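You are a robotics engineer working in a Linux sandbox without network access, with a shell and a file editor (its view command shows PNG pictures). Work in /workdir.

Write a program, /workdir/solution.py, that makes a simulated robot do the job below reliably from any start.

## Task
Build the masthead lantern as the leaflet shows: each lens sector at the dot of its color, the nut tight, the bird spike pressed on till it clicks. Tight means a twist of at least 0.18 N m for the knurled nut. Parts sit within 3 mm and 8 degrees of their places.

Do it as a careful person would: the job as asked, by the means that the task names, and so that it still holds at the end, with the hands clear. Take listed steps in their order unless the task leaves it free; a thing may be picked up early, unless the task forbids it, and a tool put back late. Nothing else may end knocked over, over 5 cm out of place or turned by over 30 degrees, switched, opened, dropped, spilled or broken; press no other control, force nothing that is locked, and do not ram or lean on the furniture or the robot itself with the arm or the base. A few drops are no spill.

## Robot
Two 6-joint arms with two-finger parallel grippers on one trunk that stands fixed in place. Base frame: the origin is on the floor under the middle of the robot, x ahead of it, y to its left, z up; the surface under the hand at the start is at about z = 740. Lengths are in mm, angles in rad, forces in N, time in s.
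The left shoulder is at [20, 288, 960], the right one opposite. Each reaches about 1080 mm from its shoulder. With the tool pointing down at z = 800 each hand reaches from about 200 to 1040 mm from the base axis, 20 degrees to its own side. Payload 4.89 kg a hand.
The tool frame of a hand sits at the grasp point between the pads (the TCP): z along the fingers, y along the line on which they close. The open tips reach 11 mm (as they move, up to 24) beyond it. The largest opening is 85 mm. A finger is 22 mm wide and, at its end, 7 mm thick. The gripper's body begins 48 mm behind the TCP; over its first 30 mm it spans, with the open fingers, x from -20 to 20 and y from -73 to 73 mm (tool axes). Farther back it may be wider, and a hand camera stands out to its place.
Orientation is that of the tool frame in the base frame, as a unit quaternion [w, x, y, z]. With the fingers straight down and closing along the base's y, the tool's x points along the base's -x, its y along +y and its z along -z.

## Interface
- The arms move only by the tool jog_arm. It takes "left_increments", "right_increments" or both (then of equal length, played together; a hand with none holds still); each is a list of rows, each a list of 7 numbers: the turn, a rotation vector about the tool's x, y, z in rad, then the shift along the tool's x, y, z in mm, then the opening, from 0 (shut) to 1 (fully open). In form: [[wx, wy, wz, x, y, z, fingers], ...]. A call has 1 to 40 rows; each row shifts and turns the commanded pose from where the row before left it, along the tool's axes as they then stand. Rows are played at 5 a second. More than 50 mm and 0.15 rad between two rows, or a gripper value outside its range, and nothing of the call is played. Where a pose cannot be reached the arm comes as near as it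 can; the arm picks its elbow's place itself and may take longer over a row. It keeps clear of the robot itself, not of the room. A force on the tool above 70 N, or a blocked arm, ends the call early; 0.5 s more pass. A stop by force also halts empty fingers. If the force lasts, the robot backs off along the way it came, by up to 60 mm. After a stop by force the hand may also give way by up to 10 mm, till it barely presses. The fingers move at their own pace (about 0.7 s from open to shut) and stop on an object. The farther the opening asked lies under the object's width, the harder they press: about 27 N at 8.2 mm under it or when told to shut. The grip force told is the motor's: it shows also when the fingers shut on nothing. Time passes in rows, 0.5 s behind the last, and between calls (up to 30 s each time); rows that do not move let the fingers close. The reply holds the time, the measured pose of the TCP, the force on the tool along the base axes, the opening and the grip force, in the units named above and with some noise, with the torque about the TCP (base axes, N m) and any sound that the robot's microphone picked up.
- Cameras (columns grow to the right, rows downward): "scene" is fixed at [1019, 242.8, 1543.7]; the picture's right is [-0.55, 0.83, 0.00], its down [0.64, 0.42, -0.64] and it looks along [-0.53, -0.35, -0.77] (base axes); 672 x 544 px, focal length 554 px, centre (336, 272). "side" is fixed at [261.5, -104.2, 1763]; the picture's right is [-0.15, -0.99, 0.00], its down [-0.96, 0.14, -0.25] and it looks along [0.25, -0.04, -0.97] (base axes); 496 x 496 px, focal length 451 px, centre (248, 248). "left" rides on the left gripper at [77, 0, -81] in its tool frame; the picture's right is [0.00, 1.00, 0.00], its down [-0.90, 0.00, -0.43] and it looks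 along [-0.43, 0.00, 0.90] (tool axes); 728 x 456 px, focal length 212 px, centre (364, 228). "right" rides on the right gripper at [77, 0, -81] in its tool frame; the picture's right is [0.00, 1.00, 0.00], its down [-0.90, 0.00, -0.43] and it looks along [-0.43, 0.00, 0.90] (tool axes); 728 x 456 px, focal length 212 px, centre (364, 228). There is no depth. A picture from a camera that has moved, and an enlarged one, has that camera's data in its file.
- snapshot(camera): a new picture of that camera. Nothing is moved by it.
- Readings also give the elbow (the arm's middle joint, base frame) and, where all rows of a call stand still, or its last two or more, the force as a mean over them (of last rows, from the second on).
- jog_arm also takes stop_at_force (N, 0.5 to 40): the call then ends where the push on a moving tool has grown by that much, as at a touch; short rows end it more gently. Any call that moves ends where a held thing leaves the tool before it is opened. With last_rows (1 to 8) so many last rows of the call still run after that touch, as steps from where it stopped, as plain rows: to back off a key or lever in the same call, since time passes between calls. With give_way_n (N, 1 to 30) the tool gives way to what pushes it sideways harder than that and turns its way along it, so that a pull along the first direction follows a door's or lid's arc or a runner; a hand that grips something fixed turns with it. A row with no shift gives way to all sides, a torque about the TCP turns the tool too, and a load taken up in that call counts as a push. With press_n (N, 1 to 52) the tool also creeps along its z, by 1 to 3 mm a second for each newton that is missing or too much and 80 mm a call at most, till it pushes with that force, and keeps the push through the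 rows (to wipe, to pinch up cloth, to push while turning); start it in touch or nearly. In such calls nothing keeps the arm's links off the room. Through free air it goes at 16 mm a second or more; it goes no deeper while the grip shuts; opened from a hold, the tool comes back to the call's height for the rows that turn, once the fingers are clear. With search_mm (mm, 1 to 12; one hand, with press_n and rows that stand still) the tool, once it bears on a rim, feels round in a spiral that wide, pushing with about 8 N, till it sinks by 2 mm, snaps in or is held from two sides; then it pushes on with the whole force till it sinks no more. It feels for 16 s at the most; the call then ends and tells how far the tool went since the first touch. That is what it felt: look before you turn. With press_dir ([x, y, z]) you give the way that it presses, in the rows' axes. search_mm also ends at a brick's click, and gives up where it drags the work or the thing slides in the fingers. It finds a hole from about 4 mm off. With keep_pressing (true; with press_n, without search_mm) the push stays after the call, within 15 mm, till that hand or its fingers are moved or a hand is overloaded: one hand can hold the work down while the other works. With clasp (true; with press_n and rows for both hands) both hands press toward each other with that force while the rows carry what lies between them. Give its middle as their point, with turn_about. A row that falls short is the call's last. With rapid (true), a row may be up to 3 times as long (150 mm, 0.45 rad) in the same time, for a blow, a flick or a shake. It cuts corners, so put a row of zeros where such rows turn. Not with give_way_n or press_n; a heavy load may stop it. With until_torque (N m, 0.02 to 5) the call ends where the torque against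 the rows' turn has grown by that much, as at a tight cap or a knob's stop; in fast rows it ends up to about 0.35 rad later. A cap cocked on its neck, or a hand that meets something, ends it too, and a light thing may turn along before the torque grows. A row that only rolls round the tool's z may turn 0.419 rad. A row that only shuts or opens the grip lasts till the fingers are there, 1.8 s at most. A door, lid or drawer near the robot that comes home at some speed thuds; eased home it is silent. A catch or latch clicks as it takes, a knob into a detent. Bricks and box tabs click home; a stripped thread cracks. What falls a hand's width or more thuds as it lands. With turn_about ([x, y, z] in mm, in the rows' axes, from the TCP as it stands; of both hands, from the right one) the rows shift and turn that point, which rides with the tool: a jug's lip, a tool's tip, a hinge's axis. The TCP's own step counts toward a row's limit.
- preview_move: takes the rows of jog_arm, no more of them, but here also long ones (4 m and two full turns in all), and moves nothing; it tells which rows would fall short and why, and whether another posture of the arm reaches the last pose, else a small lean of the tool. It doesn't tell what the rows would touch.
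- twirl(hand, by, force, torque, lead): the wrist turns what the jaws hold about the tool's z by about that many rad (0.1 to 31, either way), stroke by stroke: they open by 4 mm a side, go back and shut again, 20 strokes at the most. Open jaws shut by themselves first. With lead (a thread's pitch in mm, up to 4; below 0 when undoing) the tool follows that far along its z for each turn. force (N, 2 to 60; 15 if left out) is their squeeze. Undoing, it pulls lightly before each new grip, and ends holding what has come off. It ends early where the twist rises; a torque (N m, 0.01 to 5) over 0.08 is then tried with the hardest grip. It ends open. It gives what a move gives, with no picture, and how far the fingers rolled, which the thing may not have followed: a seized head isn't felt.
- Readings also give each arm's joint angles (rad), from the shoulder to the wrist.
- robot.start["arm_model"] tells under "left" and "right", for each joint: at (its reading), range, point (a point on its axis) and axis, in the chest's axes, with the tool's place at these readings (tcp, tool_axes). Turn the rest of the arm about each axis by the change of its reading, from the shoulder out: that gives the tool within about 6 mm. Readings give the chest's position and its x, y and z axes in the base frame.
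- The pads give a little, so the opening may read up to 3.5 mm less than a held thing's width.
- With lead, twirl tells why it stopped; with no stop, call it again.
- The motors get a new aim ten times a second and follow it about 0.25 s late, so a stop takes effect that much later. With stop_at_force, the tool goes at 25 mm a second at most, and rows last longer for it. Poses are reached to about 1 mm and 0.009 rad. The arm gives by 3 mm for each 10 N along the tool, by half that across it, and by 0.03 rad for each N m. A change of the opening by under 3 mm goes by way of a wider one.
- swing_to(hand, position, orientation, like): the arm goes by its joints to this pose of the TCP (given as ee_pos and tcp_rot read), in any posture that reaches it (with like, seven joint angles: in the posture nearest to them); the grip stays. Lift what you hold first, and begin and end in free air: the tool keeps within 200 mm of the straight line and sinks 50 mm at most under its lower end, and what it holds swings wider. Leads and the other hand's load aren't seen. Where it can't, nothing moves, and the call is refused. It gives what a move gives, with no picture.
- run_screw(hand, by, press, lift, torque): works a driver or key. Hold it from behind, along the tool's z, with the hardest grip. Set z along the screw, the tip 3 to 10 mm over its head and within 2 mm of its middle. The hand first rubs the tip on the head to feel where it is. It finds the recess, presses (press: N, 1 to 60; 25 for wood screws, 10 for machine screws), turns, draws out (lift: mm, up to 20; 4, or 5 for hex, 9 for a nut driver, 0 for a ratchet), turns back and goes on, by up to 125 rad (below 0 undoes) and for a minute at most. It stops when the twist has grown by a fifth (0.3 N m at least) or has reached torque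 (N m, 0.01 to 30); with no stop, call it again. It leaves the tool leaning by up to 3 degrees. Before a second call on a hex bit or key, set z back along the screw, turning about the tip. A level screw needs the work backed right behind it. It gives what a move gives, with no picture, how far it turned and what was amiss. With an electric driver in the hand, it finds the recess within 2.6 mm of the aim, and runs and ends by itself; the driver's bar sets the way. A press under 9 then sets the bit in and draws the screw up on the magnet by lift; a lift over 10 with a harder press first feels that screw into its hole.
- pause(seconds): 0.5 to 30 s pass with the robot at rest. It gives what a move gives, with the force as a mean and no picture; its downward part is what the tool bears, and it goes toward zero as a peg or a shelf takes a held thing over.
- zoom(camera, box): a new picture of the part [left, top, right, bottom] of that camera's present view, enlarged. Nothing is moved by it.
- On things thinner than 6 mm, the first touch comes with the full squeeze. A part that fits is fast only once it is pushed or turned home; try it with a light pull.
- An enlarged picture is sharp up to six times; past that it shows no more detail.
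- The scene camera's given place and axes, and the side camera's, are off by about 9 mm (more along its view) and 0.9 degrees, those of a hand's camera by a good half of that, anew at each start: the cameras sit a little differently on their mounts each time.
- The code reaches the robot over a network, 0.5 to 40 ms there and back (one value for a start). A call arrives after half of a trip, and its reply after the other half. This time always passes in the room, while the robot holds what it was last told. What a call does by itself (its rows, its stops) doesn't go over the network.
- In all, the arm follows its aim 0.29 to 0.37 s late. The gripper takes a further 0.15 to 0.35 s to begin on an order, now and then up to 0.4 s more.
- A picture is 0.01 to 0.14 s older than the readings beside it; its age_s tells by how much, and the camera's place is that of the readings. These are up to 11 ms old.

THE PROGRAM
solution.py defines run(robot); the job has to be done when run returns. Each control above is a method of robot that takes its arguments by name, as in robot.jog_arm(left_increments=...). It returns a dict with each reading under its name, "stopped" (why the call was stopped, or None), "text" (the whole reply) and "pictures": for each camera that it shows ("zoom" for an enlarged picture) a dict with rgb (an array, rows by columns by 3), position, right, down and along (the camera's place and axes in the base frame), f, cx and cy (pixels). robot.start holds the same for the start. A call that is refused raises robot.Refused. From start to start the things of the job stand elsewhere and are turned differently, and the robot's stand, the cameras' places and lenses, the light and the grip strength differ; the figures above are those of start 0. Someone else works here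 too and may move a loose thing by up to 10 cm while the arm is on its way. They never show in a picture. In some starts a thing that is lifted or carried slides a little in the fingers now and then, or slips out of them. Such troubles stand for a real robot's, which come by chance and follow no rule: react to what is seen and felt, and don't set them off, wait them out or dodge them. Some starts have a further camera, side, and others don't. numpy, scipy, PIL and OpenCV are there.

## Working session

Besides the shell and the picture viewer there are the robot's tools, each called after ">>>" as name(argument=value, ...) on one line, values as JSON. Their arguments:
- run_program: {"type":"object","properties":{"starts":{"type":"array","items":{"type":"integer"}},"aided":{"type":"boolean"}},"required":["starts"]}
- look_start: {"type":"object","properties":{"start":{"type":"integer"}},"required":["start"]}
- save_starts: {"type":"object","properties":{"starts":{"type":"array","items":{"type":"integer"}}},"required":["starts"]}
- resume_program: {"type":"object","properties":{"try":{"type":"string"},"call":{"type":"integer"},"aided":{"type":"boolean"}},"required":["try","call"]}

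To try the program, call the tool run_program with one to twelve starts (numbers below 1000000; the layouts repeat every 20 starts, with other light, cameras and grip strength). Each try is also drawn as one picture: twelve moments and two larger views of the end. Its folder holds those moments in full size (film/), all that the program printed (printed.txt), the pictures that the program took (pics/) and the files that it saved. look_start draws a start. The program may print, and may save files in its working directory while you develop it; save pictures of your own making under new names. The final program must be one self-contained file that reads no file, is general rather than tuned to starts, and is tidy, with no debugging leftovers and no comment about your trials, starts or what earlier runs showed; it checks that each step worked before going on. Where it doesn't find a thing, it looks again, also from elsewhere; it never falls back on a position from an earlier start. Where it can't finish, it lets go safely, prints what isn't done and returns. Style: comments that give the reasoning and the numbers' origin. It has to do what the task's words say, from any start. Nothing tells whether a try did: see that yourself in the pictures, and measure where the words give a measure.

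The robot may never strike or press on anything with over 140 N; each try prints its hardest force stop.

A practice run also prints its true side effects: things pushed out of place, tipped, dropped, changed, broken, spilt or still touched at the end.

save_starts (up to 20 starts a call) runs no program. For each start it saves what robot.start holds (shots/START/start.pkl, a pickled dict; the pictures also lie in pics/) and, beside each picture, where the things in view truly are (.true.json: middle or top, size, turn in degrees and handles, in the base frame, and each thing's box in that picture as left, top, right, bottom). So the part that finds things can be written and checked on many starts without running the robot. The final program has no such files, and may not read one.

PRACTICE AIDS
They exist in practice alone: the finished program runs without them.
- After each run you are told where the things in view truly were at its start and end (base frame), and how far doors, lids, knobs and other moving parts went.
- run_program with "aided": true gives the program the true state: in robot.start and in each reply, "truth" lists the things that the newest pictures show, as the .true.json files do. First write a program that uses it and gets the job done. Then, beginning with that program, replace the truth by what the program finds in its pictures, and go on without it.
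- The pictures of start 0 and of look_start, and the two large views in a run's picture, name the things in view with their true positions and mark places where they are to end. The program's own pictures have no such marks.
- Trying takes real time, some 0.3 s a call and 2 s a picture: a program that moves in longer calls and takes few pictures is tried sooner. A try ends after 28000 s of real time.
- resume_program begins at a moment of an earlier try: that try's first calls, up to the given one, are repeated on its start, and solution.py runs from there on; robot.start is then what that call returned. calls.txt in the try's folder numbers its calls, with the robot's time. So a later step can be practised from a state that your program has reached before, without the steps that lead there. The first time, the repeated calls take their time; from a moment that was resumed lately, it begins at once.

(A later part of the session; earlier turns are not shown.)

```bash
cd /workdir/dev; sed -n 441,680p job.py
```

```text
        tips = deg([0] if errand == SHIFT else [90, -90] if tilt < 2.4 else [105, -105])
        turns = deg([0, 40, -40, 80, -80])[::-1 if errand == SHIFT else 1]
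        for spot, turn, tip in product(self.free_spots[np.argsort(-score)[:6]], turns, tips):
            axes = tool_axes(turn, lean + tip) @ hold.axes
            if abs(lean + tip) < deg(70) and (errand == SHIFT or part.tilt(Pose(spot, axes)) < max(0.5, tilt - 1)):
                place = Pose(spot - [*(axes @ part.shape.middle)[:2], (part.shape.hull @ axes[2]).min()], axes)
                higher = self.table_z + 1.5 - arm.hull(place @ hold.inverse(), part.width(hold))[:, 2].min()
                if higher < 8:
                    yield place.shifted(UP * max(higher, 0))

    def destination(self, arm, part, hold, tool, errand):
        """The first place for the part, gripped like this, that the hand can get to, and from where to come in."""
        if errand == MOUNT:
            goals, obstacles = self.seats(arm, part, hold), self.leaflet
            entry = (self.base @ part.place).axes @ [SECTOR_ENTRY * part.sector, 0, ROD_TOP + 14 - part.seat]
        else:
            goals, obstacles = self.parking_places(arm, part, hold, tool, errand), self.obstacles(but=part)
            entry = CARRYING_HEIGHT * UP
        for goal in goals:
            way = [(goal @ hold.inverse()).shifted(by) for by in (0, entry * UP, entry * (1 - UP), entry)]
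            if all(arm.reaches(pose) and self.room(arm, pose, part.width(hold) + 16, obstacles) > 3 for pose in way):
                return goal, entry
        return None, entry

    def ranked(self, part, grips):
        """(arm, pose, opening), the roomiest first. Hull and obstacles are drawn wide, so they may overlap by 3 mm.
        In a tight spot the fingers open less; a grip that has failed goes to the back."""
        options, obstacles = [], self.obstacles(but=part)
        for arm in self.arms:
            for tool, handicap in grips(arm, part):
                if not (arm.reaches(tool) and arm.reaches(tool.shifted(60 * UP))):
                    continue
                handicap += 12 * sum(tool.gap_to(failed) < 25 for failed in self.failed_grips) - 4 * (arm is self.arm)
                for spare in (16, 9):
                    opening = part.width(tool.inverse() @ part.pose) + spare
                    room = self.room(arm, tool, opening, obstacles)
                    if room > -3:
                        options.append((room - handicap + spare, arm, tool, opening))
                        break
        return [option[1:] for option in sorted(options, key=lambda option: -option[0])]

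    def plan(self, part):
        """The best grip that leads somewhere, for the arm then at work: pose, opening, kind of grip and errand."""
        tilt = part.tilt(part.pose)
        stages = ([(self.top_grips, MOUNT)] * int(tilt < 0.06)
                  + [(self.top_grips, SHIFT) if tilt < 0.5 else (self.side_grips, RAISE), (self.side_grips, SHIFT)])
        for grips, errand in stages:
            for arm, tool, opening in self.ranked(part, grips)[:150]:
                hold = tool.inverse() @ part.pose
                goal, entry = self.destination(arm, part, hold, tool, errand)
                if goal:
                    self.use(arm)
                    there = goal @ hold.inverse()
                    if arm.can_visit([tool.shifted(60 * UP), tool, there.shifted(entry), there]):
                        return tool, opening, grips, errand
        return None

    def nudge(self, part):
        """Push a part that no grip fits 45 mm toward free table, with the back of the shut fingers (13 mm thick)."""
        obstacles, options = self.obstacles(but=part), []
        for arm, angle, side in product(self.arms, deg(np.arange(0, 360, 10)), (-np.pi / 2, np.pi / 2)):
            way = heading(angle)
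            behind = part.middle + way * (((part.pose.out(part.shape.hull) - part.middle) @ way).min() - 15)
            tool = Pose([*behind[:2], self.table_z + 2 + fingertip(0)], tool_axes(angle + side))
            poses = [tool.shifted(60 * UP), tool, tool.shifted(52 * way)]
            if all(arm.reaches(pose) and self.room(arm, pose, 0, obstacles) > -3 for pose in poses):
                goal = part.middle + 45 * way
                free = min([99, *apart(self.not_table, goal), *(apart(obstacles, goal) - obstacles[:, 2])])
                options.append((free + 3 * (arm is self.arm), arm, poses, goal))
        for _, arm, (above, tool, end), goal in sorted(options, key=lambda option: -option[0])[:12]:
            self.use(arm)
            if arm.can_visit([above, tool, end]):
                arm.opening = 0
                self.travel(above)
                if not arm.touch(tool.pos - above.pos, 5):
                    arm.touch(end.pos - tool.pos, 3)
                arm.back_off(60 * UP + 0.1 * (tool.pos - end.pos))
                arm.opening, part.near = 85, goal
                part.pose = self.look_closely(part, goal)
                return
        raise Trouble(f"the {part.name} lies where no hand can take it")

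    def fetch(self, part):
        """Take the part off the table, unless a look from close by shows that it lies otherwise than planned."""
        plan = self.plan(part)
        if not plan:
            return self.nudge(part)
        planned, opening, grips, errand = plan
        self.arm.opening, part.near = opening, part.middle
        try:
            if errand == MOUNT:
                self.travel(planned.shifted(60 * UP))
                part.pose = self.recognise(part, part.near, fallen=False)
            else:
                part.pose = self.look_closely(part, part.near, yaw_and_lean(planned.axes)[0])
            if not part.pose:
                return
            tool = min((tool for tool, _ in grips(self.arm, part)), key=planned.gap_to)
            if planned.gap_to(tool) > 15 or self.room(self.arm, tool, opening, self.obstacles(but=part)) < -4:
                return
            if errand != MOUNT:
                self.travel(tool.shifted(60 * UP))
            self.take(part, tool)
        except Blocked:
            pass
        if not self.held:
            self.failed_grips.append(planned)
        elif errand != MOUNT:
            self.put_down(errand)

    def take(self, part, tool):
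        """Come down around the part and shut the fingers; open them again if they meet something or miss it."""
        arm, opening = self.arm, self.arm.opening
        drop = max(4, part.pose.out(part.shape.hull)[:, 2].max() + 4 - arm.hull(tool, opening)[:, 2].min())
        if arm.settle(tool.shifted(drop * UP), 0 * UP):
            arm.touch(-drop * UP, 6)
        short = arm.tool.pos[2] - tool.pos[2]
        if short < 3:
            if arm.stopped or abs(short) > 0.6:
                arm.move(arm.aim.shifted(UP * (1 if arm.stopped else -0.8 * short)))
            width = part.width(arm.tool.inverse() @ part.pose)
            arm.grip(width - SECTOR_SQUEEZE if part.sector else 0)
            if self.presses_on(width):
                self.held = part
                return self.note_hold(arm.tool, part.pose)
        self.let_go(opening)

    def let_go(self, opening):
        self.held = None
        self.arm.grip(opening)
        self.arm.back_off(25 * UP)

    def note_hold(self, tool, pose):
        """Across the fingers the part is always in the middle, whatever the camera says."""
        self.hold = tool.inverse() @ pose
        across = self.hold.out(self.held.shape.hull)[:, 1]
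        self.hold.pos[1] -= (across.min() + across.max()) / 2

    def measure_hold(self):
        """How the part really sits between the fingers: it may have turned or slid on the way. A slide along the
        fingers looks much like one across them, so it has to fit clearly better to be believed."""
        self.check_grip()
        shape, turns, pose = self.held.shape, self.held.sector, self.arm.tool @ self.hold
        middle, fits = pose.out(shape.middle), []
        view = self.view(middle, 38)
        for slide in (0, 3, -3, -6, -9):
            poses = [pose.turned(UP * turn, middle).shifted(UP * slide)
                     for turn in deg(np.arange(-20, 21, 4) if turns else [0])]
            found, share = fit(view, shape, best_of(view, shape, poses, 4, 0.7)[0],
                               freedom(1, 1, 1.5 if slide else 0.2, 0.02, 0.1 * turns), (8, 5, 3, 2))
            fits.append((share - 0.15 * bool(slide), found))
        share, pose = max(fits, key=lambda found: found[0])
        if share > 0.45:
            self.note_hold(view.nominal @ self.arm.camera.inverse(), pose)

    def bottom(self):
        """Height of the held part's underside over the table."""
        return (self.arm.tool @ self.hold).pos[2] - self.table_z

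    def tool_for(self, goal):
        """The hand's pose that brings the held part there; a tilt too small to be sure of is left alone."""
        tool = goal @ self.hold.inverse()
        level = Pose(tool.pos, tool_axes(yaw_and_lean(tool.axes)[0], yaw_and_lean(self.arm.aim.axes)[1]))
        return level.shifted(goal.pos - level.out(self.hold.pos)) if level.angle_to(tool) < 0.03 else tool

    def put_down(self, errand):
        """Set the held part on a free spot, and look how it has come to rest."""
        arm, part = self.arm, self.held
        for errand in (errand, SHIFT):
            goal, entry = self.destination(arm, part, self.hold, arm.aim, errand)
            if goal:
                break
        else:
            raise Trouble(f"there is no room to put the {part.name} down")
        self.free_spots = self.free_spots[apart(self.free_spots, goal.pos) > 40]   # should it topple, try elsewhere
        self.travel((goal @ self.hold.inverse()).shifted(entry))
        arm.move(arm.aim.shifted(14 * UP - entry), step=20)
        arm.touch(-16 * UP, 3, 2)
        self.check_grip()
        part.near = (arm.tool @ self.hold).out(part.shape.middle)
        self.let_go(arm.width + 16)
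        part.pose = self.look_closely(part, part.near)


# ---------------------------------------------------------------------------------------------------------------------
# Building
# ---------------------------------------------------------------------------------------------------------------------

# The gripper's body is 48 mm behind the TCP, so with the rod between the fingers the TCP stays this high.
LOWEST_OVER_ROD = ROD_TOP - 48 + 4
# The rod's thread is M6 with a pitch of 1 mm, and the nut comes to rest on its start, 6 mm over the hood.
PITCH, THREAD = 1, 6
# How far over its seat a part may be let go. The low ones slide the rest of the way.
LET_GO_WITHIN = dict(driver=70, core=45, deck=30, anchor=7, hood=7, nut=8, spike=4)
# A part's worst corner may seem this far from its place: the leaflet's 3 mm and a little for the measuring.
SEATED_WITHIN = 3.5
# The twists asked of the seated nut, try by try, till it has withstood two. The first are well over the task's
# 0.18 N m, as the wrist's sensor is noisy by 0.02. The pads of a weak gripper slide round the nut before that, though
# each try takes it a little farther; so the last ones ask for less.
PROOFS = [0.26] * 6 + [0.23] * 3 + [0.2] * 4


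class Builder(Handler):
    def hover_over_base(self, part):
        """Carry the part to the lantern and measure both. Returns the seat, or None if that is out of reach."""
        for _ in range(4):
            seat, entry = self.destination(self.arm, part, self.hold, self.arm.aim, MOUNT)
            if seat is None:
                return None
            self.travel(self.tool_for(seat).shifted(entry))
            before = self.base
            if self.track_base():
                self.measure_hold()
                return self.base @ before.inverse() @ seat
            self.search_base()
        raise Trouble("the lantern base cannot be measured")

    def thread_on_rod(self, part, seat):
        """True once the part is down the rod as far as the hand can follow it. It is pushed harder where it rubs
        on the way, but not where it stands on the rod's tip."""
        arm, tool = self.arm, self.tool_for(seat)
        arm.settle(tool.shifted(UP * (ROD_TOP + 4 - part.seat)), self.hold.pos)
        self.check_grip()
        lowest = max(self.table_z + LOWEST_OVER_ROD, tool.pos[2] - (3 if part.kind == "spike" else 1))
        for force in (6, 10, 14):
            stopped = arm.touch(UP * (lowest - arm.aim.pos[2]), force)
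            self.check_grip()
            height = self.bottom() - part.seat
            if not stopped or height < (8 if part.kind == "nut" else 1) or force > 6 and self.bottom() > ROD_TOP - 3:
                break
        return height < LET_GO_WITHIN[part.kind]

    def lower_into_groove(self, part, seat):
        """True once the sector's foot is in the groove, with the fingertips down on the posts. It comes down beside
        the base, passes 9 mm over the collar, and is drawn in against the posts, which lines it up."""
        arm, outward = self.arm, seat.axes[:, 0]
        arm.move(self.tool_for(seat).shifted(SECTOR_ENTRY * outward + 40 * UP), step=25)
        self.check_grip()
        stopped = arm.touch(-25 * UP, 5) or arm.touch((3 - SECTOR_ENTRY) * outward, 3)
        self.check_grip()
```

```bash
cd /workdir/dev; sed -n 1,290p vision.py
```

```text
from motion import *

# ---------------------------------------------------------------------------------------------------------------------
# Fitting shapes to pictures
# ---------------------------------------------------------------------------------------------------------------------


def circle(radius, z, centre=(0.0, 0.0), half=np.pi):
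    """An edge is a list of points 1.5 mm apart, each followed by the direction in which the edge runs there."""
    count = max(20, int(2 * half * radius / 1.5))
    angle = (np.arange(count) + 0.5) / count * 2 * half - half
    cos, sin = np.cos(angle), np.sin(angle)
    return np.c_[centre[0] + radius * cos, centre[1] + radius * sin, z + 0 * cos, -sin, cos, 0 * cos]


def line(a, b):
    length = norm(np.subtract(b, a))
    points = np.linspace(a, b, int(length / 1.5) + 4)[1:-1]
    return np.c_[points, np.tile(np.subtract(b, a) / length, (len(points), 1))]


class Shape:
    """A body of revolution, or a slice of one that spans `half` to either side of x, given by its section as
    (radius, height) corners. Every corner makes a rim unless `rims` are named; `marks` are edges of its paint.
    It has a hull, for keeping clear of it, and points of its body, for telling its colour."""

    def __init__(self, section, half=np.pi, marks=(), rims=None):
        section = np.array(section, float)
        self.radius, self.height = section.max(0)
        self.half = half
        self.sides = list(zip(section, np.roll(section, -1, 0))) if rims is None else []
        self.solid = np.zeros((int(self.height * 5) + 3, int(self.radius * 5) + 3), np.uint8)   # 5 cells a mm
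        cv2.fillPoly(self.solid, [np.round(section * 5 + [0, 1]).astype(np.int32)], 1)
        self.solid = cv2.erode(self.solid, np.ones((3, 3), np.uint8))
        self.rims = [(r, z) for r, z in (section if rims is None else rims) if r > 0]
        edges = [circle(r, z, half=half) for r, z in self.rims]
        self.middle = np.array([0.0, 0.0, self.height / 2])
        if half < np.pi:
            self.middle[0] = (self.radius + section[:, 0].min() * np.cos(half)) / 2
            edges += [line(heading(end) * a[0] + UP * a[1], heading(end) * b[0] + UP * b[1])
                      for a, b in self.sides for end in (-half, half)]
        self.edges = np.vstack(edges + list(marks))
        self.hull = np.array([r * heading(angle) + z * UP
                              for r, z in section for angle in np.linspace(-half, half, 41)])
        rows, columns = np.nonzero(self.solid)
        some = np.linspace(0, len(rows) - 1, 60).astype(int)
        angle = (np.arange(60) * 0.618 % 1 * 2 - 1) * half      # the golden ratio spreads them evenly
        self.body = np.c_[columns[some] * np.cos(angle), columns[some] * np.sin(angle), rows[some] - 1] / 5

    def contains(self, points):
        x, y, z = np.moveaxis(points, -1, 0)
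        row = np.clip(np.round(z * 5 + 1), 0, self.solid.shape[0] - 1).astype(int)
        column = np.clip(np.round(np.hypot(x, y) * 5), 0, self.solid.shape[1] - 1).astype(int)
        return (self.solid[row, column] > 0) & (np.abs(np.arctan2(y, x)) < self.half - 0.01 * (self.half < np.pi))

    def outline(self, eye):
        """The edges that can be seen from `eye` (in the shape's own frame), with the lines along which the view
        grazes its round sides."""
        edges = [self.edges]
        for a, b in self.sides:
            run, rise = b - a
            if rise > 2:
                cosine = (a[0] + run / rise * (eye[2] - a[1])) / (np.hypot(*eye[:2]) + 1e-9)
                for angle in np.arccos(cosine) * np.array([-1, 1]) if abs(cosine) < 1 else ():
                    angle = wrap(angle + np.arctan2(eye[1], eye[0]))
                    if abs(angle) <= self.half:
                        edges.append(line(heading(angle) * a[0] + UP * a[1], heading(angle) * b[0] + UP * b[1]))
        edges = np.vstack(edges)
        return edges[~self.contains(sight_lines(edges, eye, np.geomspace(1, 70, 36))).any(1)]


def sight_lines(edges, eye, lengths):
    """Points on the way from each edge point to the eye: the edge is hidden if one of them lies in a body."""
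    rays = eye - edges[:, :3]
    return edges[:, None, :3] + (rays / norm(rays, axis=1, keepdims=True))[:, None] * lengths[:, None]


class Stack:
    """Several (shape, pose) that move as one and hide each other."""
    middle = np.zeros(3)

    def __init__(self, pieces):
        self.pieces = pieces

    def outline(self, eye):
        parts = []
        for shape, pose in self.pieces:
            edges = shape.outline(pose.into(eye))
            edges = np.c_[pose.out(edges[:, :3]), edges[:, 3:] @ pose.axes.T]
            for other, place in self.pieces:
                if other is not shape or place is not pose:
                    edges = edges[~other.contains(place.into(sight_lines(edges, eye, np.arange(1, 120, 2.5)))).any(1)]
            parts.append(edges)
        return np.vstack(parts)


def sample(image, pixels):
    """The image between its pixels, 0 outside of it. OpenCV takes fewer than 32768 rows at a time."""
    flat = pixels.reshape(-1, pixels.shape[-2], 2).astype(np.float32)
    values = np.concatenate([cv2.remap(image, flat[i:i + 30000], None, cv2.INTER_LINEAR)
                             for i in range(0, len(flat), 30000)])
    return values.reshape(pixels.shape[:-1] + image.shape[2:])


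def doubled(vectors):
    """A direction and its opposite are the same edge, so they are compared at twice their angle."""
    x, y = np.moveaxis(vectors, -1, 0)
    return np.stack([x * x - y * y, 2 * x * y], -1) / (x * x + y * y + 1e-12)[..., None]


# A tint is blue against red, and green against both, of the logarithm of the colour, so that neither the light's
# strength nor a camera's cast changes the difference between two tints. The second term takes out the way in which
# the table gets bluer as it gets darker.
TINT = np.float32([[-1, 0, 1], [-0.5, 1, -0.5]]) + np.float32([[0.26], [-0.055]]) / 3


def log_colour(rgb):
    return np.log(rgb.astype(np.float32) + 12)


class View:
    """A picture with its camera, its tints less the table's, and its edges. These are found in whichever colour
    changes most, with a threshold that follows the picture's grain, and placed to a fraction of a pixel."""

    def __init__(self, picture, mount, table_tint):
        self.nominal = camera_pose(picture)
        self.remount(mount)
        self.fingers = picture["fingers"]
        self.focal, self.centre = picture["f"], np.array([picture["cx"], picture["cy"]]) - 0.5
        self.colour = cv2.GaussianBlur(log_colour(picture["rgb"]), (0, 0), 1.0)
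        self.tint = self.colour @ TINT.T - table_tint
        dx, dy = (cv2.Sobel(self.colour, cv2.CV_32F, *order, scale=1 / 8) for order in ((1, 0), (0, 1)))
        strongest = np.argmax(dx ** 2 + dy ** 2, axis=2)[..., None]
        dx, dy = (np.take_along_axis(d, strongest, 2)[..., 0] for d in (dx, dy))
        slope = np.hypot(dx, dy)
        floor = max(2.5 * np.median(slope), 0.006)
        rows, columns = np.nonzero(cv2.Canny((dx * 1e4).astype(np.int16), (dy * 1e4).astype(np.int16),
                                             floor * 1e4, floor * 2e4, L2gradient=True))
        across = np.c_[dx[rows, columns], dy[rows, columns]] / slope[rows, columns, None]
        pixels = np.c_[columns, rows]
        before, at, after = sample(slope, pixels[:, None] + across[:, None] * [[-1], [0], [1]]).T
        shift = np.clip((after - before) / (2 * (2 * at - before - after) + 1e-9), -0.6, 0.6)
        self.points, self.along = pixels + across * shift[:, None], across[:, ::-1] * [1, -1]
        self.slants = doubled(self.along)
        self.field = np.zeros(slope.shape + (2,), np.float32)
        self.field[rows, columns] = self.slants
        self.cache = {}
        self.middle = np.array(slope.shape[::-1]) / 2

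    def remount(self, mount):
        self.camera = self.nominal @ Pose(mount[:3], spin(mount[3:]))

    def project(self, points):
        seen = self.camera.into(points)
        return self.centre + self.focal * seen[..., :2] / np.maximum(seen[..., 2:], 1)

    def hit(self, pixels, z):
        """Where the rays through these pixels meet the level z."""
        rays = (pixels - self.centre) / self.focal @ self.camera.axes.T[:2] + self.camera.axes[:, 2]
        return self.camera.pos + rays * (z - self.camera.pos[2]) / np.minimum(rays[..., 2:], -0.01)

    def shows(self, pixels, border=2):
        return ((pixels > border) & (pixels < np.array(self.field.shape[1::-1]) - 1 - border)).all(-1)

    def scale(self, point):
        """Pixels to the mm at this point."""
        return self.focal / self.camera.into(point)[2]

    def trace(self, shape, pose):
        """The shape's outline as points, pixels and directions in the picture; without what is seen end on."""
        edges = shape.outline(pose.into(self.camera.pos))
        points = pose.out(edges[:, :3])
        pixels = self.project(points)
        along = self.project(points + 0.1 * edges[:, 3:] @ pose.axes.T) - pixels
        length = norm(along, axis=1)
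        keep = length > 0.025 * self.scale(pose.pos)
        return points[keep], pixels[keep], along[keep] / length[keep, None]

    def nearest(self, pixels, along, reach):
        """For each outline point, the nearest edge that runs the same way within some 20 degrees."""
        if reach not in self.cache:
            self.cache[reach] = cKDTree(np.c_[self.points, self.slants * reach * 1.4])
        distance, index = self.cache[reach].query(np.c_[pixels, doubled(along) * reach * 1.4],
                                                  distance_upper_bound=reach)
        found = np.isfinite(distance)
        return found, self.points[index[found]]


def fit(view, shape, pose, freedom, reaches=(5, 3, 2, 1.5)):
    """Pull the outline onto the picture's edges, looking ever fewer pixels far, by robust least squares. The rows
    of `freedom` are the likely errors of the pose (shift, turn). Returns the pose and its support."""
    gone = np.zeros(len(freedom))
    for reach in reaches:
        points, pixels, along = view.trace(shape, pose)
        middle = pose.out(shape.middle)
        normal = along[:, ::-1] * [1, -1]
        moves = freedom[:, None, :3] + np.cross(freedom[:, None, 3:], points - middle)
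        slopes = ((view.project(points + 0.01 * moves) - pixels) * normal).sum(-1).T * 100
        step = np.zeros(len(freedom))
        for _ in range(4):
            found, edge = view.nearest(pixels + normal * (slopes @ step)[:, None], along, reach)
            gap, slope = ((edge - pixels[found]) * normal[found]).sum(1), slopes[found]
            weight = 0.3 / (1 + ((gap - slope @ step) / (0.4 * reach)) ** 2)
            step = np.linalg.solve((slope.T * weight) @ slope + np.eye(len(step)), (slope.T * weight) @ gap - gone)
        gone += step
        twist = step @ freedom
        pose = pose.turned(twist[3:], middle).shifted(twist[:3])
    return pose, support(view, shape, pose)


def support(view, shape, pose):
    """The share of the outline that lies on edges."""
    _, pixels, along = view.trace(shape, pose)
    return view.nearest(pixels, along, 1.5)[0].mean()


def sweep(view, shape, pose, shifts, blur):
    """How well the outline lies on edges after each of the shifts; `blur` in mm."""
    points, _, along = view.trace(shape, pose)
    some = np.linspace(0, len(points) - 1, 80).astype(int)
    sigma = max(1.0, blur * view.scale(pose.pos))
    if ("field", round(sigma)) not in view.cache:
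        view.cache["field", round(sigma)] = cv2.GaussianBlur(view.field, (0, 0), round(sigma)) * round(sigma) * 2.5
    values = sample(view.cache["field", round(sigma)], view.project(points[some] + shifts[:, None]))
    return np.minimum((values * doubled(along[some])).sum(-1), 1).mean(1)


def best_of(view, shape, poses, reach, step):
    """The pose and level shift, out of all those given, whose outline lies best on edges."""
    shifts = grid(reach, step)
    scores = np.array([sweep(view, shape, pose, shifts, 0.7 * step) for pose in poses])
    which, where = np.unravel_index(np.argmax(scores), scores.shape)
    return poses[which].shifted(shifts[where]), scores[which, where]


def freedom(x=0, y=0, z=0, tilt=0, yaw=0):
    return np.diag([x, y, z, tilt, tilt, yaw]).astype(float)


# ---------------------------------------------------------------------------------------------------------------------
# The lantern's parts, and finding them
# ---------------------------------------------------------------------------------------------------------------------


def mirrored(half, height):
    """A section whose upper half is the mirror image of the lower one, given from outside to inside."""
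    outer, inner = half
    return (outer + [(r, height - z) for r, z in outer[::-1]]
            + [(r, height - z) for r, z in inner] + inner[::-1])


# The red and the green sector take 112.5 degrees each, as a ship's side lights do, and the white one the rest. The
# dots lie in the middle of these sectors, on the flange, 38 mm from the axis.
DOTS = dict(red=deg(56.25), green=deg(-56.25), white=np.pi)
DOT_RIMS = [circle(5, 6.4, 38 * heading(angle)) for angle in DOTS.values()]
LENS = [(25.2, 0), (26, 1.2)], [(23.6, 0), (22.5, 1.5)]
SHAPES = dict(
    base=Shape([(0, 0), (46, 0), (46, 6), (30, 6), (30, 22), (26, 22), (26, 59), (0, 59)], rims=[(45.6, 5.5)],
               marks=DOT_RIMS),
    driver=Shape(mirrored(([(14, 0), (15, 1.3)], [(4.5, 0), (3.3, 1.2)]), 22),
                 marks=[circle(r, z) for r in (7, 9) for z in (0, 22)]),
    core=Shape(mirrored(([(9.5, 0), (10, 0.7)], [(4.5, 0), (3.3, 1.2)]), 22)),
    deck=Shape(mirrored(([(20.1, 0), (22, 1.9), (22, 5), (28.4, 5), (29, 5.7)], [(4.5, 0), (3.4, 1.3)]), 19)),
    anchor=Shape(mirrored(LENS, 33)),
    hood=Shape([(20.1, 0), (22, 1.9), (22, 5), (28.4, 5), (29, 5.7), (29, 12), (27, 14), (3.4, 14), (3.4, 1.3),
                (4.5, 0)]),
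    nut=Shape(mirrored(([(12.3, 0), (13, 1)], [(3.5, 0)]), 11)),
    spike=Shape([(9, 0), (9, 14.3), (7.5, 15.8), (3.2, 15.8), (1.1, 52), (0, 52), (0, 0)]),
    red=Shape(mirrored(LENS, 44), deg(52.7)),       # the posts take 3.5 degrees from either end of a sector
    white=Shape(mirrored(LENS, 44), deg(64)))
SHAPES["green"] = SHAPES["red"]
SHAPES["spike"].middle = 8 * UP                     # of its cap, as the needle hardly shows
SHAPES["base"].body = circle(41, 6)[:, :3]          # on the flange, which stays in view as the lantern grows
ONE_WAY_UP = "hood", "spike"
ROD = Shape([(0, 0), (3, 0), (3, 124), (0, 124)])
DOT = Shape([(0, 0), (1, 0), (1, 1), (0, 1)], rims=[(5, 0)])
# The three dots alone, and the body that may hide them.
DOT_SHAPE = Shape([(0, 0), (30, 0), (30, 22), (26, 22), (26, 59), (0, 59)], rims=[], marks=DOT_RIMS)
# The range of both tints for each kind, against the table; wide, as the outline does the fine sorting.
TINTS = dict(base=(-0.9, -0.12, -0.06, 0.15), hood=(-0.7, -0.12, -0.06, 0.12), driver=(0.3, 2, -0.2, 0.2),
             core=(-0.9, -0.08, -0.1, 0.25), spike=(-0.4, -0.08, -0.06, 0.06), white=(-0.3, -0.04, -0.08, 0.05),
             anchor=(-0.2, 0.03, -0.06, 0.05), deck=(-0.35, 0.45, -0.1, 0.05),
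             nut=(-2.5, -0.6, 0.12, 0.6), red=(-3, -0.35, -1.5, -0.15), green=(-0.4, 1, 0.12, 2))


def tinted(tint, kind):
    low, high, least, most = TINTS[kind]
    return (tint[..., 0] > low) & (tint[..., 0] < high) & (tint[..., 1] > least) & (tint[..., 1] < most)
```

```bash
cd /workdir/dev; sed -n 290,502p vision.py; cat motion.py
```

```text
def bare(tint):
    """Whether this is the table's own colour."""
    return (np.abs(tint) < [0.1, 0.05]).all(-1)


def peaks(image, spacing, least):
    """Row and column of each local maximum, the highest first."""
    found = np.argwhere((image == cv2.dilate(image, np.ones((spacing, spacing)))) & (image > least))
    return found[np.argsort(-image[tuple(found.T)])]


def patches(view, kind, table_z, known):
    """Pixels in the middle of patches of this kind's tint and size that stand out from the table around them (it
    is bluer in the shade) and belong neither to the fingers nor to the `known` things, given as clouds of points."""
    scale = view.scale(view.hit(view.middle, table_z))
    if "foreground" not in view.cache:
        small = cv2.resize(view.tint, None, fx=0.2 / scale, fy=0.2 / scale, interpolation=cv2.INTER_AREA)
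        table = bare(small).astype(np.float32)
        share = cv2.GaussianBlur(table, (0, 0), 6)
        around = cv2.GaussianBlur(small * table[..., None], (0, 0), 6) / (share[..., None] + 0.02)
        around, share = (cv2.resize(a, view.tint.shape[1::-1]) for a in (around, share))
        differs = norm(cv2.GaussianBlur(view.tint, (0, 0), 0.6 * scale) - around, axis=2)
        view.cache["foreground"] = (differs > 0.045) & (share > 0.2)
    mask = (view.cache["foreground"] & tinted(view.tint, kind)).astype(np.float32)
    for cloud in view.fingers + known:
        cloud = cloud[view.camera.into(cloud)[:, 2] > 20]
        if len(cloud):
            corners = cv2.convexHull(view.project(cloud).astype(np.int32))
            cv2.polylines(cv2.fillConvexPoly(mask, corners, 0), [corners], True, 0, int(5 * scale))
    small = cv2.resize(mask, None, fx=0.5 / scale, fy=0.5 / scale, interpolation=cv2.INTER_AREA)
    blur = 0.3 * SHAPES[kind].radius
    fill = cv2.GaussianBlur(small, (0, 0), blur) - cv2.GaussianBlur(small, (0, 0), 3 * blur)
    return (peaks(fill, 7, 0.08)[:, ::-1] + 0.5) * 2 * scale


def outlines(view, shape, poses, table_z):
    """Spots all over the view at which the outline, in one of these poses, lies best on edges."""
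    centre = view.hit(view.middle, table_z)
    shifts = grid(min(view.middle[0] / view.scale(centre), 220), 4)
    side = round(np.sqrt(len(shifts)))
    scores = np.max([sweep(view, shape, pose.shifted(centre), shifts, 2.5) for pose in poses], axis=0)
    return centre + shifts[peaks(scores.reshape(side, side), 7, 0.1) @ [side, 1]]


def ring_centres(view, shape, pose, table_z):
    """Hough vote: every edge points at the two places where the axis would be if it were one of the shape's rims."""
    cell, cells = 1.5, 600
    corner = view.hit(view.middle, table_z)[:2] - cell * cells / 2
    votes = np.zeros(cells * cells)
    for radius, z in shape.rims:
        z = table_z + pose.out(UP * z)[2]
        points = view.hit(view.points, z)[:, :2]
        along = view.hit(view.points + view.along, z)[:, :2] - points
        length = norm(along, axis=1)
        for side in (-radius, radius):
            index = np.round((points + along[:, ::-1] * [side, -side] / length[:, None] - corner) / cell).astype(int)
            inside = ((index >= 0) & (index < cells)).all(1)
            votes += np.bincount(index[inside] @ [cells, 1], length[inside], cells * cells)
    votes = cv2.GaussianBlur(votes.reshape(cells, cells), (0, 0), 1.2)
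    found = peaks(votes, 9, 0)
    return np.c_[corner + cell * found, np.full(len(found), table_z)]


def surrounded(view, spot, radius):
    """Parts stand on bare table; the parts printed on the leaflet have paper around them."""
    pixels = view.project(spot + circle(radius + 12, 0)[:, :3])
    shown = view.shows(pixels)
    return (bare(sample(view.tint, pixels)) & shown).sum() > 0.4 * max(shown.sum(), len(shown) / 2)


def resting(kind, fallen):
    """The ways a part can lie on a table, its middle over the origin, each with the turns worth trying. A fallen
    sector lies on its two edges or rocks on its back; a round part lies on its side, the hood also upside down."""
    shape = SHAPES[kind]
    around = deg(np.arange(0, 360, 10))
    ways = [(0, 0, around if shape.half < np.pi else [0])]
    if fallen and shape.half < np.pi:
        ways += [(-np.pi / 2, 0, around[:18])] + [(np.pi / 2, roll, around[:18]) for roll in (0, -0.2, 0.2)]
    elif fallen:
        ways += [(np.pi, 0, [0])] * (kind == "hood") + [(np.pi / 2, 0, around)]
    for pitch, roll, turns in ways:
        axes = spin([0, pitch, 0]) @ spin(UP * roll)
        middle = axes @ shape.middle * bool(pitch)
        pose = Pose([-middle[0], -middle[1], -(shape.hull @ axes[2]).min()], axes)
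        yield [pose.turned(UP * turn, 0 * UP) for turn in turns]


def settle_on_table(view, kind, pose):
    """The pose refined, and its support (0 if the colour is wrong). A sector on its back is free to rock too."""
    shape = SHAPES[kind]
    turns = shape.half < np.pi or abs(pose.axes[2, 2]) < 0.9
    middle = pose.out(shape.middle)
    poses = [pose.turned(UP * turn, middle) for turn in deg(np.arange(-8, 9, 2) if turns else [0])]
    pose, _ = best_of(view, shape, poses, 2, 0.5)
    free = freedom(2, 2, yaw=0.1 * turns)
    if shape.half < np.pi and pose.axes[2, 0] < -0.5:
        free[3] = 0.1 * np.r_[pose.axes @ np.cross(UP, shape.middle), pose.axes[:, 2]]
    pose, share = fit(view, shape, pose, free)
    pixels = view.project(pose.out(shape.body))
    pixels = pixels[view.shows(pixels)]
    return pose, share * (len(pixels) > 30 and tinted(np.median(sample(view.tint, pixels), axis=0), kind))


def prop_up(view, kind, pose, table_z):
    """The best (support, pose) for a part that is roughly so, but propped up by something."""
    shape, found = SHAPES[kind], []
    middle = pose.out(shape.middle)
    for tip in [0 * UP] + [deg(size) * heading(a) for size in (12, 28) for a in deg(range(0, 360, 45))]:
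        guess = pose.turned(tip, middle)
        ray = view.camera.pos - middle
        guess = guess.shifted(ray / ray[2] * (table_z + 1 - guess.out(shape.hull)[:, 2].min()))
        found.append(best_of(view, shape, [guess], 6, 1)[::-1])
    fits = [fit(view, shape, guess, freedom(2, 2, 2, 0.1, 0.1), (8, 5, 3, 2, 1.5))[::-1]
            for _, guess in sorted(found, key=lambda item: -item[0])[:4]]
    return max(fits, key=lambda item: item[0])


def turn_to_dots(view, pose, reach):
    """Turn the base till its dots lie on red, green and white patches; also tells about how many do."""
    yaws = pose.yaw + np.arange(-reach, reach, deg(1))
    angles = yaws[:, None] + list(DOTS.values())
    points = pose.pos + 6.4 * UP + 38 * np.stack([np.cos(angles), np.sin(angles), 0 * angles], -1)
    pixels = view.project(points[:, :, None] + grid(3.5, 1.75))
    tint = sample(view.tint, pixels)
    flange = np.percentile(sample(view.colour, view.project(pose.out(SHAPES["base"].body))).mean(-1), 35)
    white = (sample(view.colour, pixels[:, 2]).mean(-1) > flange + 0.6) & (np.abs(tint[:, 2, :, 1]) < 0.12)
    seen = np.stack([tinted(tint[:, 0], "red"), tinted(tint[:, 1], "green"), white], 1) & view.shows(pixels)
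    score = seen.mean(2) @ [1, 1, 0.8]
    best = np.flatnonzero(score > score.max() - 0.05)
    return Pose(pose.pos, spin(UP * yaws[best[len(best) // 2]])), score.max()


def locate_dots(view, base):
    """Each dot that shows clearly: the view, the dot's place on the base and its pixel."""
    for angle in DOTS.values():
        place = 38 * heading(angle) + 6.3 * UP
        pose, share = fit(view, DOT, Pose(base.out(place)), freedom(2, 2), (5, 3, 2))
        if share > 0.7:
            yield view, place, view.project(pose.pos)


def adjust(seen):
    """From (view, base as it appears there): the camera's mounting error, the base's true pose, and the misfit in
    mm. A dot is seen to about 0.1 mm; the camera is off by some 4 mm and 0.01 rad."""
    def unpack(unknowns):
        for view, _ in seen:
            view.remount(unknowns[:6])
        return Pose(unknowns[6:9], spin(UP * unknowns[9]))

    def misfit(unknowns):
        base = unpack(unknowns)
        errors = [(view.project(base.out(place)) - pixel) / view.scale(base.out(place)) for view, place, pixel in dots]
        return [*np.ravel(errors) / 0.1, *unknowns[:3] / 4, *unknowns[3:6] / 0.01]

    unknowns = [0] * 6 + [*seen[0][1].pos, seen[0][1].yaw]
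    for _ in range(2):
        dots = [dot for view, base in seen for dot in locate_dots(view, base)]
        if len(dots) < 12:
            return None, None, np.inf
        best = least_squares(misfit, unknowns, x_scale=[1] * 3 + [0.01] * 3 + [1] * 3 + [0.01], loss="soft_l1")
        unknowns, base = best.x, unpack(best.x)
        seen = [(view, base) for view, _ in seen]
    return unknowns[:6], base, 0.1 * np.percentile(np.abs(best.fun[:-6]), 85)


def candidates(view, kind, poses, table_z, allowed, known=()):
    """Spots worth a closer look, each with the poses to try there and how far off it may be. A standing part is
    found by its round rims, a lying one by its colour, and the clear anchor lens, which has none, by its outline."""
    shape = SHAPES[kind]
    if abs(poses[0].axes[2, 2]) < 0.9:
        middle = poses[0].out(shape.middle)[2]
        spots = (outlines(view, shape, poses[:18], table_z) if kind == "anchor" else
                 view.hit(patches(view, kind, table_z, list(known)), table_z + middle) - UP * middle)
        for spot in spots:
            if allowed(spot) and surrounded(view, spot, shape.radius):
                yield spot, poses, 6 + 0.45 * shape.radius
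        return
    bodies = np.array([pose.out(shape.body) for pose in poses])
    for spot in ring_centres(view, shape, poses[0], table_z)[:100]:
        share = tinted(sample(view.tint, view.project(spot + bodies)), kind).mean(1)
        likely = [poses[i] for i in np.argsort(-share)[:8] if share[i] > 0.35]
        if likely and allowed(likely[0].out(shape.middle) + spot) and surrounded(view, spot, shape.radius):
            yield spot, likely, 3


def detect(view, kind, table_z, fallen=False, allowed=lambda spot: True, known=()):
    """Every (support, pose) at which a part of this kind may be resting on the table, the best first. Where a hood
    fits about as well either way up, it is taken to be upright."""
    shape, found = SHAPES[kind], []
    for way in resting(kind, fallen):
        for spot, poses, reach in islice(candidates(view, kind, way, table_z, allowed, known), 5):
            pose, score = best_of(view, shape, [pose.shifted(spot) for pose in poses], reach, 1.5)
            if score > 0.15:
                pose, share = settle_on_table(view, kind, pose)
                if share > 0.3:
                    found.append((share - 0.1 * (pose.axes[2, 2] < -0.9), pose))
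    return sorted(found, key=lambda item: -item[0])


def detect_base(view, table_z, allowed=lambda spot: True):
    """The best (support, pose) of the base, or None. The camera may sit a centimetre off along its view, so
    several distances are tried."""
    shape, found = SHAPES["base"], []
    for z in table_z + np.array([0, -6, 6, -12, 12]):
        for spot, _, _ in islice(candidates(view, "base", [Pose(0 * UP)], z, allowed), 2):
            pose, _ = fit(view, shape, Pose(spot), freedom(2, 2, 2))
            pose, dots = turn_to_dots(view, pose, np.pi)
            if dots > 0.7:
                pose, share = fit(view, shape, pose, freedom(2, 2, 2, yaw=0.05), (8, 5, 3, 2, 1.5))
                found.append((share * min(1, turn_to_dots(view, pose, deg(4))[1] / 1.5), pose))
    best = max(found, key=lambda hit: hit[0], default=(0, None))
    return best if best[0] > 0.3 else None
from geometry import *

# ---------------------------------------------------------------------------------------------------------------------
# The arms
# ---------------------------------------------------------------------------------------------------------------------


def tool_axes(yaw, lean=0.0):
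    """Fingers down, camera behind the heading `yaw`; `lean` swings the fingertips forward."""
    return spin(UP * yaw) @ np.diag([-1.0, 1.0, -1.0]) @ spin([0.0, -lean, 0.0])


def yaw_and_lean(axes):
    """The reverse of tool_axes."""
    yaw = np.arctan2(-axes[0, 1], axes[1, 1])
    return yaw, np.arctan2(axes[:, 2] @ heading(yaw), -axes[2, 2])


def fingertip(width):
    """How far the tips reach past the TCP: they swing on a 57 mm link, from 24 mm shut to 11 mm open."""
    sine = width / 114.3 - 0.092
    return 24.3 - 57.15 * (1 - np.sqrt(1 - sine ** 2))


@cache
def gripper_hull(width):
    """Points at most 15 mm apart that fill the hand. Each box is x from, to, y from, to, z from, to in the tool
    frame, and is mirrored in y."""
    half = width / 2
    boxes = [(-11, 11, half, half + 13, -15, fingertip(width)),     # finger
             (-14, 14, half, 35 + 0.37 * width, -40, -15),          # its links
             (-20, 20, 0, 60 + 0.15 * width, -80, -48),             # knuckles
             (-52, 37, 0, 37, -120, -80),                           # body
             (37, 100, 0, 25, -120, -80),                           # camera
             (-37, 37, 0, 37, -240, -120)]                          # flange
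    points = np.vstack([list(product(*(np.linspace(a, b, int((b - a) / 15) + 2) for a, b in zip(box[::2], box[1::2]))))
                        for box in boxes])
    return np.vstack([points, points * [1, -1, 1]])


# The underside of the forearm's end, which comes low when the hand leans.
WRIST_HULL = grid(50, 25) - 55 * UP


def camera_pose(picture):
    """The axes come rounded, so the nearest true rotation is taken."""
    left, _, right = np.linalg.svd(np.array([picture[key] for key in ("right", "down", "along")]).T)
    return Pose(picture["position"], left @ right)


class Arm:
    """One arm: where it is (tool), where it was told to be (aim), and the rows that take it elsewhere."""

    # From the arm's model: the last two axes cross 242 mm behind the TCP, a link of 100 mm leads from there to the
    # forearm's end, and the wrist is offset by 134 mm from the plane through the first axis.
    HAND, LINK, OFFSET = 242, 100, 134
    # Nearer to the first axis the hand meets the robot's own arm; farther from the shoulder the elbow is stretched.
    NEAREST, LONGEST = 290, 800

    def __init__(self, robot, side):
        self.robot, self.side = robot, side
        self.sign = 1 if side == "left" else -1
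        start = robot.start
        self.pivot = np.add(start["chest position"],
                            np.array(start["arm_model"][side]["point"][0]) @ start["chest axes"])
        self.opening, self.heard_snap = 85.0, False
        self.read(start)
        self.aim = self.tool
        self.lens = start["pictures"][side]
        self.camera = self.tool.inverse() @ camera_pose(self.lens)
        self.mount = np.zeros(6)                    # how far the camera is off its given place: shift and turn
        self.table_tint = np.zeros(2, np.float32)   # the colour of the table in this camera

    def read(self, reply):
        w, x, y, z = reply[self.side + "_tcp_rot"]
        self.tool = Pose(reply[self.side + "_ee_pos"], Rotation.from_quat([x, y, z, w]).as_matrix())
        self.force = np.array(reply[self.side + "_force"])
        self.width, self.squeeze = reply[self.side + "_width"], reply[self.side + "_finger_force"]
        self.stopped = reply["stopped"]
        self.overloaded = "limit" in (self.stopped or "")
        self.heard_snap |= "snap" in str(reply.get("heard"))

    def out_to_wrist(self, tool):
        return (tool.pos - self.HAND * tool.axes[:, 2] - self.pivot) * [1, 1, 0]

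    def azimuth(self, tool):
        """The heading of the plane in which the arm bends."""
        out = self.out_to_wrist(tool)
        return np.arctan2(out[1], out[0]) + self.sign * np.arcsin(min(1, self.OFFSET / norm(out)))

    def facing(self, point):
        """The yaw at which the last joint is in the middle of its range when the hand is over this point."""
        return self.azimuth(Pose(point, tool_axes(0)))

    def posture(self, tool):
        """The end of the forearm, the stretch to it from the shoulder, and the roll of the last joint."""
        across = heading(self.azimuth(tool) + np.pi / 2)
        link = np.cross(tool.axes[:, 2], across)
        link /= norm(link)
        wrist = tool.pos - self.HAND * tool.axes[:, 2] - self.LINK * link
        stretch = norm(np.cross(wrist - self.pivot, across))
        return wrist, stretch, np.arctan2(tool.axes[:, 1] @ link, -tool.axes[:, 0] @ link)

    def reaches(self, tool):
        """A quick guess, good for sifting many poses; can_visit has the last word."""
        _, stretch, roll = self.posture(tool)
        return norm(self.out_to_wrist(tool)) > self.NEAREST - 5 and stretch < self.LONGEST and abs(roll) < 2.9

    def hull(self, tool, opening):
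        wrist = self.posture(tool)[0]
        return np.vstack([tool.out(gripper_hull(round(opening))), wrist + WRIST_HULL])

    def within_reach(self, tool):
        """The pose, moved straight toward the shoulder or away from it as far as the arm's reach asks."""
        out = self.out_to_wrist(tool)
        return tool.shifted(out / norm(out) * (max(0, self.NEAREST - norm(out))
                                               - 1.3 * max(0, self.posture(tool)[1] - self.LONGEST + 5)))

    def between(self, begin, end, step, turn=0.13):
        """Poses after `begin` up to `end`, turning the way that doesn't wind the last joint to its stop."""
        angles, rests = [], []
        for pose in (begin, end):
            yaw, lean = yaw_and_lean(pose.axes)
            middle = self.azimuth(pose) if begin.angle_to(end) > 0.15 or not angles else angles[0][0]
            angles.append(np.array([middle + wrap(yaw - middle), lean]))
            rests.append(rotvec(tool_axes(yaw, lean).T @ pose.axes))
        count = 1 + int(max(norm(end.pos - begin.pos) / step,
                            (norm(angles[1] - angles[0]) + norm(rests[1] - rests[0])) / turn))
        return [Pose(pos, tool_axes(*angle) @ spin(rest)) for pos, angle, rest in
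                zip(*(np.linspace(*ends, count + 1)[1:] for ends in ((begin.pos, end.pos), angles, rests)))]

    def rows(self, poses):
        steps = [a.inverse() @ b for a, b in zip([self.aim] + poses, poses)]
        return [[round(float(v), 6) for v in (*rotvec(s.axes), *s.pos, self.opening / 85)] for s in steps]

    def can_visit(self, tools):
        """Ask the robot itself, which also knows its body and the other arm."""
        poses = [self.aim]
        for tool in tools:
            poses += [self.within_reach(pose) for pose in self.between(poses[-1], tool, 200, 0.6)[:-1]] + [tool]
        try:
            reply = self.robot.preview_move(**{self.side + "_increments": self.rows(poses[1:])})
        except self.robot.Refused:
            return True
        return "fall short" not in reply["text"]

    def play(self, poses, **options):
        """One row for each pose. True if none was stopped and the hand is where it was sent. Rows count from the
        commanded pose, which the robot sets to the measured one after a stop or a clear miss."""
        for first in range(0, len(poses), 40):
            some = poses[first:first + 40]
            self.read(self.robot.jog_arm(**{self.side + "_increments": self.rows(some)}, **options))
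            self.aim = some[-1]
            miss = max(norm(self.tool.pos - self.aim.pos), 100 * self.tool.angle_to(self.aim))
            if self.stopped or miss > 1.8:
                self.aim = self.tool
            if self.stopped or miss > 6:
                return False
        return True

    def move(self, *corners, step=40.0, **options):
        """Straight from corner to corner, `step` mm a row. The last row is doubled, as the arm follows late."""
        poses = [self.aim]
        for corner in corners:
            poses += self.between(poses[-1], corner, step)
        return self.play(poses[1:] + poses[-1:], **options)

    def touch(self, by, force, step=5.0):
        """Move straight till something pushes back with this force. True if the move was stopped."""
        begin = self.aim
        self.move(begin.shifted(by), step=step, stop_at_force=force)
        if self.stopped:
            self.aim = begin.shifted(by * ((self.tool.pos - begin.pos) @ by) / (by @ by))
        return bool(self.stopped)

    def settle(self, tool, point):
        """Bring `point` (tool frame) right over its place. The joints stick, so each try comes from 5 mm above."""
        arrived = self.move(tool, step=5, stop_at_force=8)
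        for _ in range(3):
            error = tool.out(point) - self.tool.out(point)
            if not arrived or norm(error * [1, 1, 0.6]) < 0.5:
                break
            aim = self.aim.shifted(0.3 * error)
            arrived = self.move(aim.shifted(5 * UP), aim.shifted(5 * UP), aim)
        return arrived

    def back_off(self, by):
        """Move away from a thing. Losing touch with it can end the call, and the move is then taken up again."""
        goal = self.aim.shifted(by)
        if not self.move(goal, step=12):
            self.move(goal, step=12)

    def press_down(self, force):
        """Bear down with this force, and keep doing so till the hand is next moved."""
        self.play([self.aim] * 8, press_n=force, press_dir=[float(v) for v in -UP @ self.aim.axes], keep_pressing=True)
        self.aim = self.tool

    def twirl(self, **options):
        """Returns how far the fingers rolled. The controller may break the call off; the hand then stays put."""
        try:
            reply = self.robot.twirl(hand=self.side, **options)
        except self.robot.Refused:
            reply = self.robot.pause(seconds=0.5)
        self.read(reply)
        self.aim, self.opening = self.tool, max(self.width, 34)
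        return reply.get("fingers rolled", 0)

    def grip(self, opening):
        """Three rows at rest give the fingers time to begin and to get there."""
        self.opening = float(np.clip(opening, 0, 85))
        self.play([self.aim] * 3)

    def picture(self, point, reach):
        """An enlarged picture (six times at most) of what lies within `reach` mm of the point, and where the
        fingers are, which hide a part of it."""
        seen = (self.tool @ self.camera).into(point)
        half = np.array(self.lens["rgb"].shape[1::-1]) / 2
        box = half * np.clip(reach * self.lens["f"] / seen[2] / half[1], 1 / 6, 1)
        middle = np.clip([self.lens["cx"], self.lens["cy"]] + self.lens["f"] * seen[:2] / seen[2], box, 2 * half - box)
        reply = self.robot.zoom(camera=self.side, box=[*map(float, middle - box), *map(float, middle + box)])
        hull = gripper_hull(round(self.width))
        fingers = [self.tool.out(hull[(hull[:, 2] > -45) & (hull[:, 1] * side >= 0)]) for side in (-1, 1)]
        return dict(reply["pictures"]["zoom"], fingers=fingers)
```

```bash
cd /workdir; ls -d */ | head; ls tries 2>/dev/null | tail -12; ls -d */*4076* */*2034* */*6118* 2>/dev/null; cat dev/sh.py; nproc; free -g
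```

```text
dev/
pics/
runs/
shots/
start0/
v/
runs/039_start2034
runs/039_start4076
runs/039_start6118
import sys,glob,cv2,numpy as np,json
def pics(run):
    P=sorted(glob.glob(f'/workdir/runs/{run}/pics/*_zoom.png'));T=[float(l.split()[1]) for l in open(f'/workdir/runs/{run}/calls.txt') if 'zoom' in l];return list(zip(T,P))
if __name__=='__main__':
    run,t0,t1,out=sys.argv[1],float(sys.argv[2]),float(sys.argv[3]),sys.argv[4];ims=[]
    for t,p in pics(run):
        if t0<=t<=t1:
            im=cv2.imread(p);h,w=im.shape[:2];im=cv2.resize(((im/255.)**.7*255).astype('u1')[:,w//2-h*6//10:w//2+h*6//10],(300,250),interpolation=cv2.INTER_AREA)
            cv2.putText(im,f'{t:.0f}',(3,14),0,.5,(0,255,255),1,cv2.LINE_AA);ims.append(im)
    ims=ims[:20];ims+=[ims[0]*0]*(-len(ims)%5);cv2.imwrite('/workdir/v/'+out,np.vstack([np.hstack(ims[i:i+5]) for i in range(0,len(ims),5)]))
2
               total        used        free      shared  buff/cache   available
Mem:               3           0           3           0           0           3
Swap:              0           0           0
```

```bash
cd /workdir/runs; ls 039_start4076; cat 039_start4076/printed.txt; awk '$2>600' 039_start4076/calls.txt | awk '{d=$2-p; p=$2; print $0, "  dt(prev)=", d}' | cut -c1-200 | grep -n -E "twirl|pause" | head -120
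```

```text
calls.txt
film
film.png
pics
printed.txt
solution.py
The knurled nut slipped from the fingers.
The knurled nut slipped from the fingers.
The knurled nut slipped from the fingers.
Stopped: the nut does not get tight.
Not in place: bird spike
5:366 644.2 s twirl   dt(prev)= 38.9
9:370 675.7 s twirl   dt(prev)= 27.5
14:375 725.9 s pause   dt(prev)= 44.7
16:377 766.3 s twirl   dt(prev)= 39.4
19:380 802.0 s twirl   dt(prev)= 32.5
21:382 823.2 s twirl   dt(prev)= 20.1
23:384 852.9 s twirl   dt(prev)= 28.4
25:386 874.0 s twirl   dt(prev)= 20.1
29:390 908.5 s twirl   dt(prev)= 30.4
31:392 940.1 s twirl   dt(prev)= 30.5
33:394 948.6 s twirl   dt(prev)= 7.4
35:396 956.8 s twirl   dt(prev)= 7.1
36:397 972.0 s twirl   dt(prev)= 15.2
37:398 987.4 s twirl   dt(prev)= 15.4
42:403 1007.8 s twirl   dt(prev)= 14.9
43:404 1022.9 s twirl   dt(prev)= 15.1
44:405 1038.3 s twirl   dt(prev)= 15.4
45:406 1053.5 s twirl   dt(prev)= 15.2
46:407 1068.3 s twirl   dt(prev)= 14.8
51:412 1089.0 s twirl   dt(prev)= 15.2
52:413 1104.1 s twirl   dt(prev)= 15.1
53:414 1118.9 s twirl   dt(prev)= 14.8
57:418 1138.7 s twirl   dt(prev)= 15.7
81:442 1203.1 s twirl   dt(prev)= 21
82:443 1218.6 s twirl   dt(prev)= 15.5
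83:444 1234.1 s twirl   dt(prev)= 15.5
84:445 1249.9 s twirl   dt(prev)= 15.8
86:447 1266.5 s twirl   dt(prev)= 15.5
87:448 1282.6 s twirl   dt(prev)= 16.1
91:452 1302.5 s twirl   dt(prev)= 15.9
92:453 1309.6 s twirl   dt(prev)= 7.1
93:454 1324.4 s twirl   dt(prev)= 14.8
94:455 1339.8 s twirl   dt(prev)= 15.4
95:456 1354.4 s twirl   dt(prev)= 14.6
96:457 1369.5 s twirl   dt(prev)= 15.1
97:458 1384.6 s twirl   dt(prev)= 15.1
98:459 1399.8 s twirl   dt(prev)= 15.2
123:484 1464.2 s twirl   dt(prev)= 20.4
128:489 1499.3 s twirl   dt(prev)= 29.6
130:491 1532.7 s twirl   dt(prev)= 32.4
135:496 1545.7 s twirl   dt(prev)= 7.5
136:497 1552.8 s twirl   dt(prev)= 7.1
137:498 1568.3 s twirl   dt(prev)= 15.5
138:499 1584.1 s twirl   dt(prev)= 15.8
139:500 1600.8 s twirl   dt(prev)= 16.7
140:501 1616.6 s twirl   dt(prev)= 15.8
141:502 1623.7 s twirl   dt(prev)= 7.1
142:503 1638.8 s twirl   dt(prev)= 15.1
143:504 1654.3 s twirl   dt(prev)= 15.5
147:508 1673.2 s twirl   dt(prev)= 14.9
148:509 1688.0 s twirl   dt(prev)= 14.8
149:510 1703.4 s twirl   dt(prev)= 15.4
153:514 1722.3 s twirl   dt(prev)= 14.8
```

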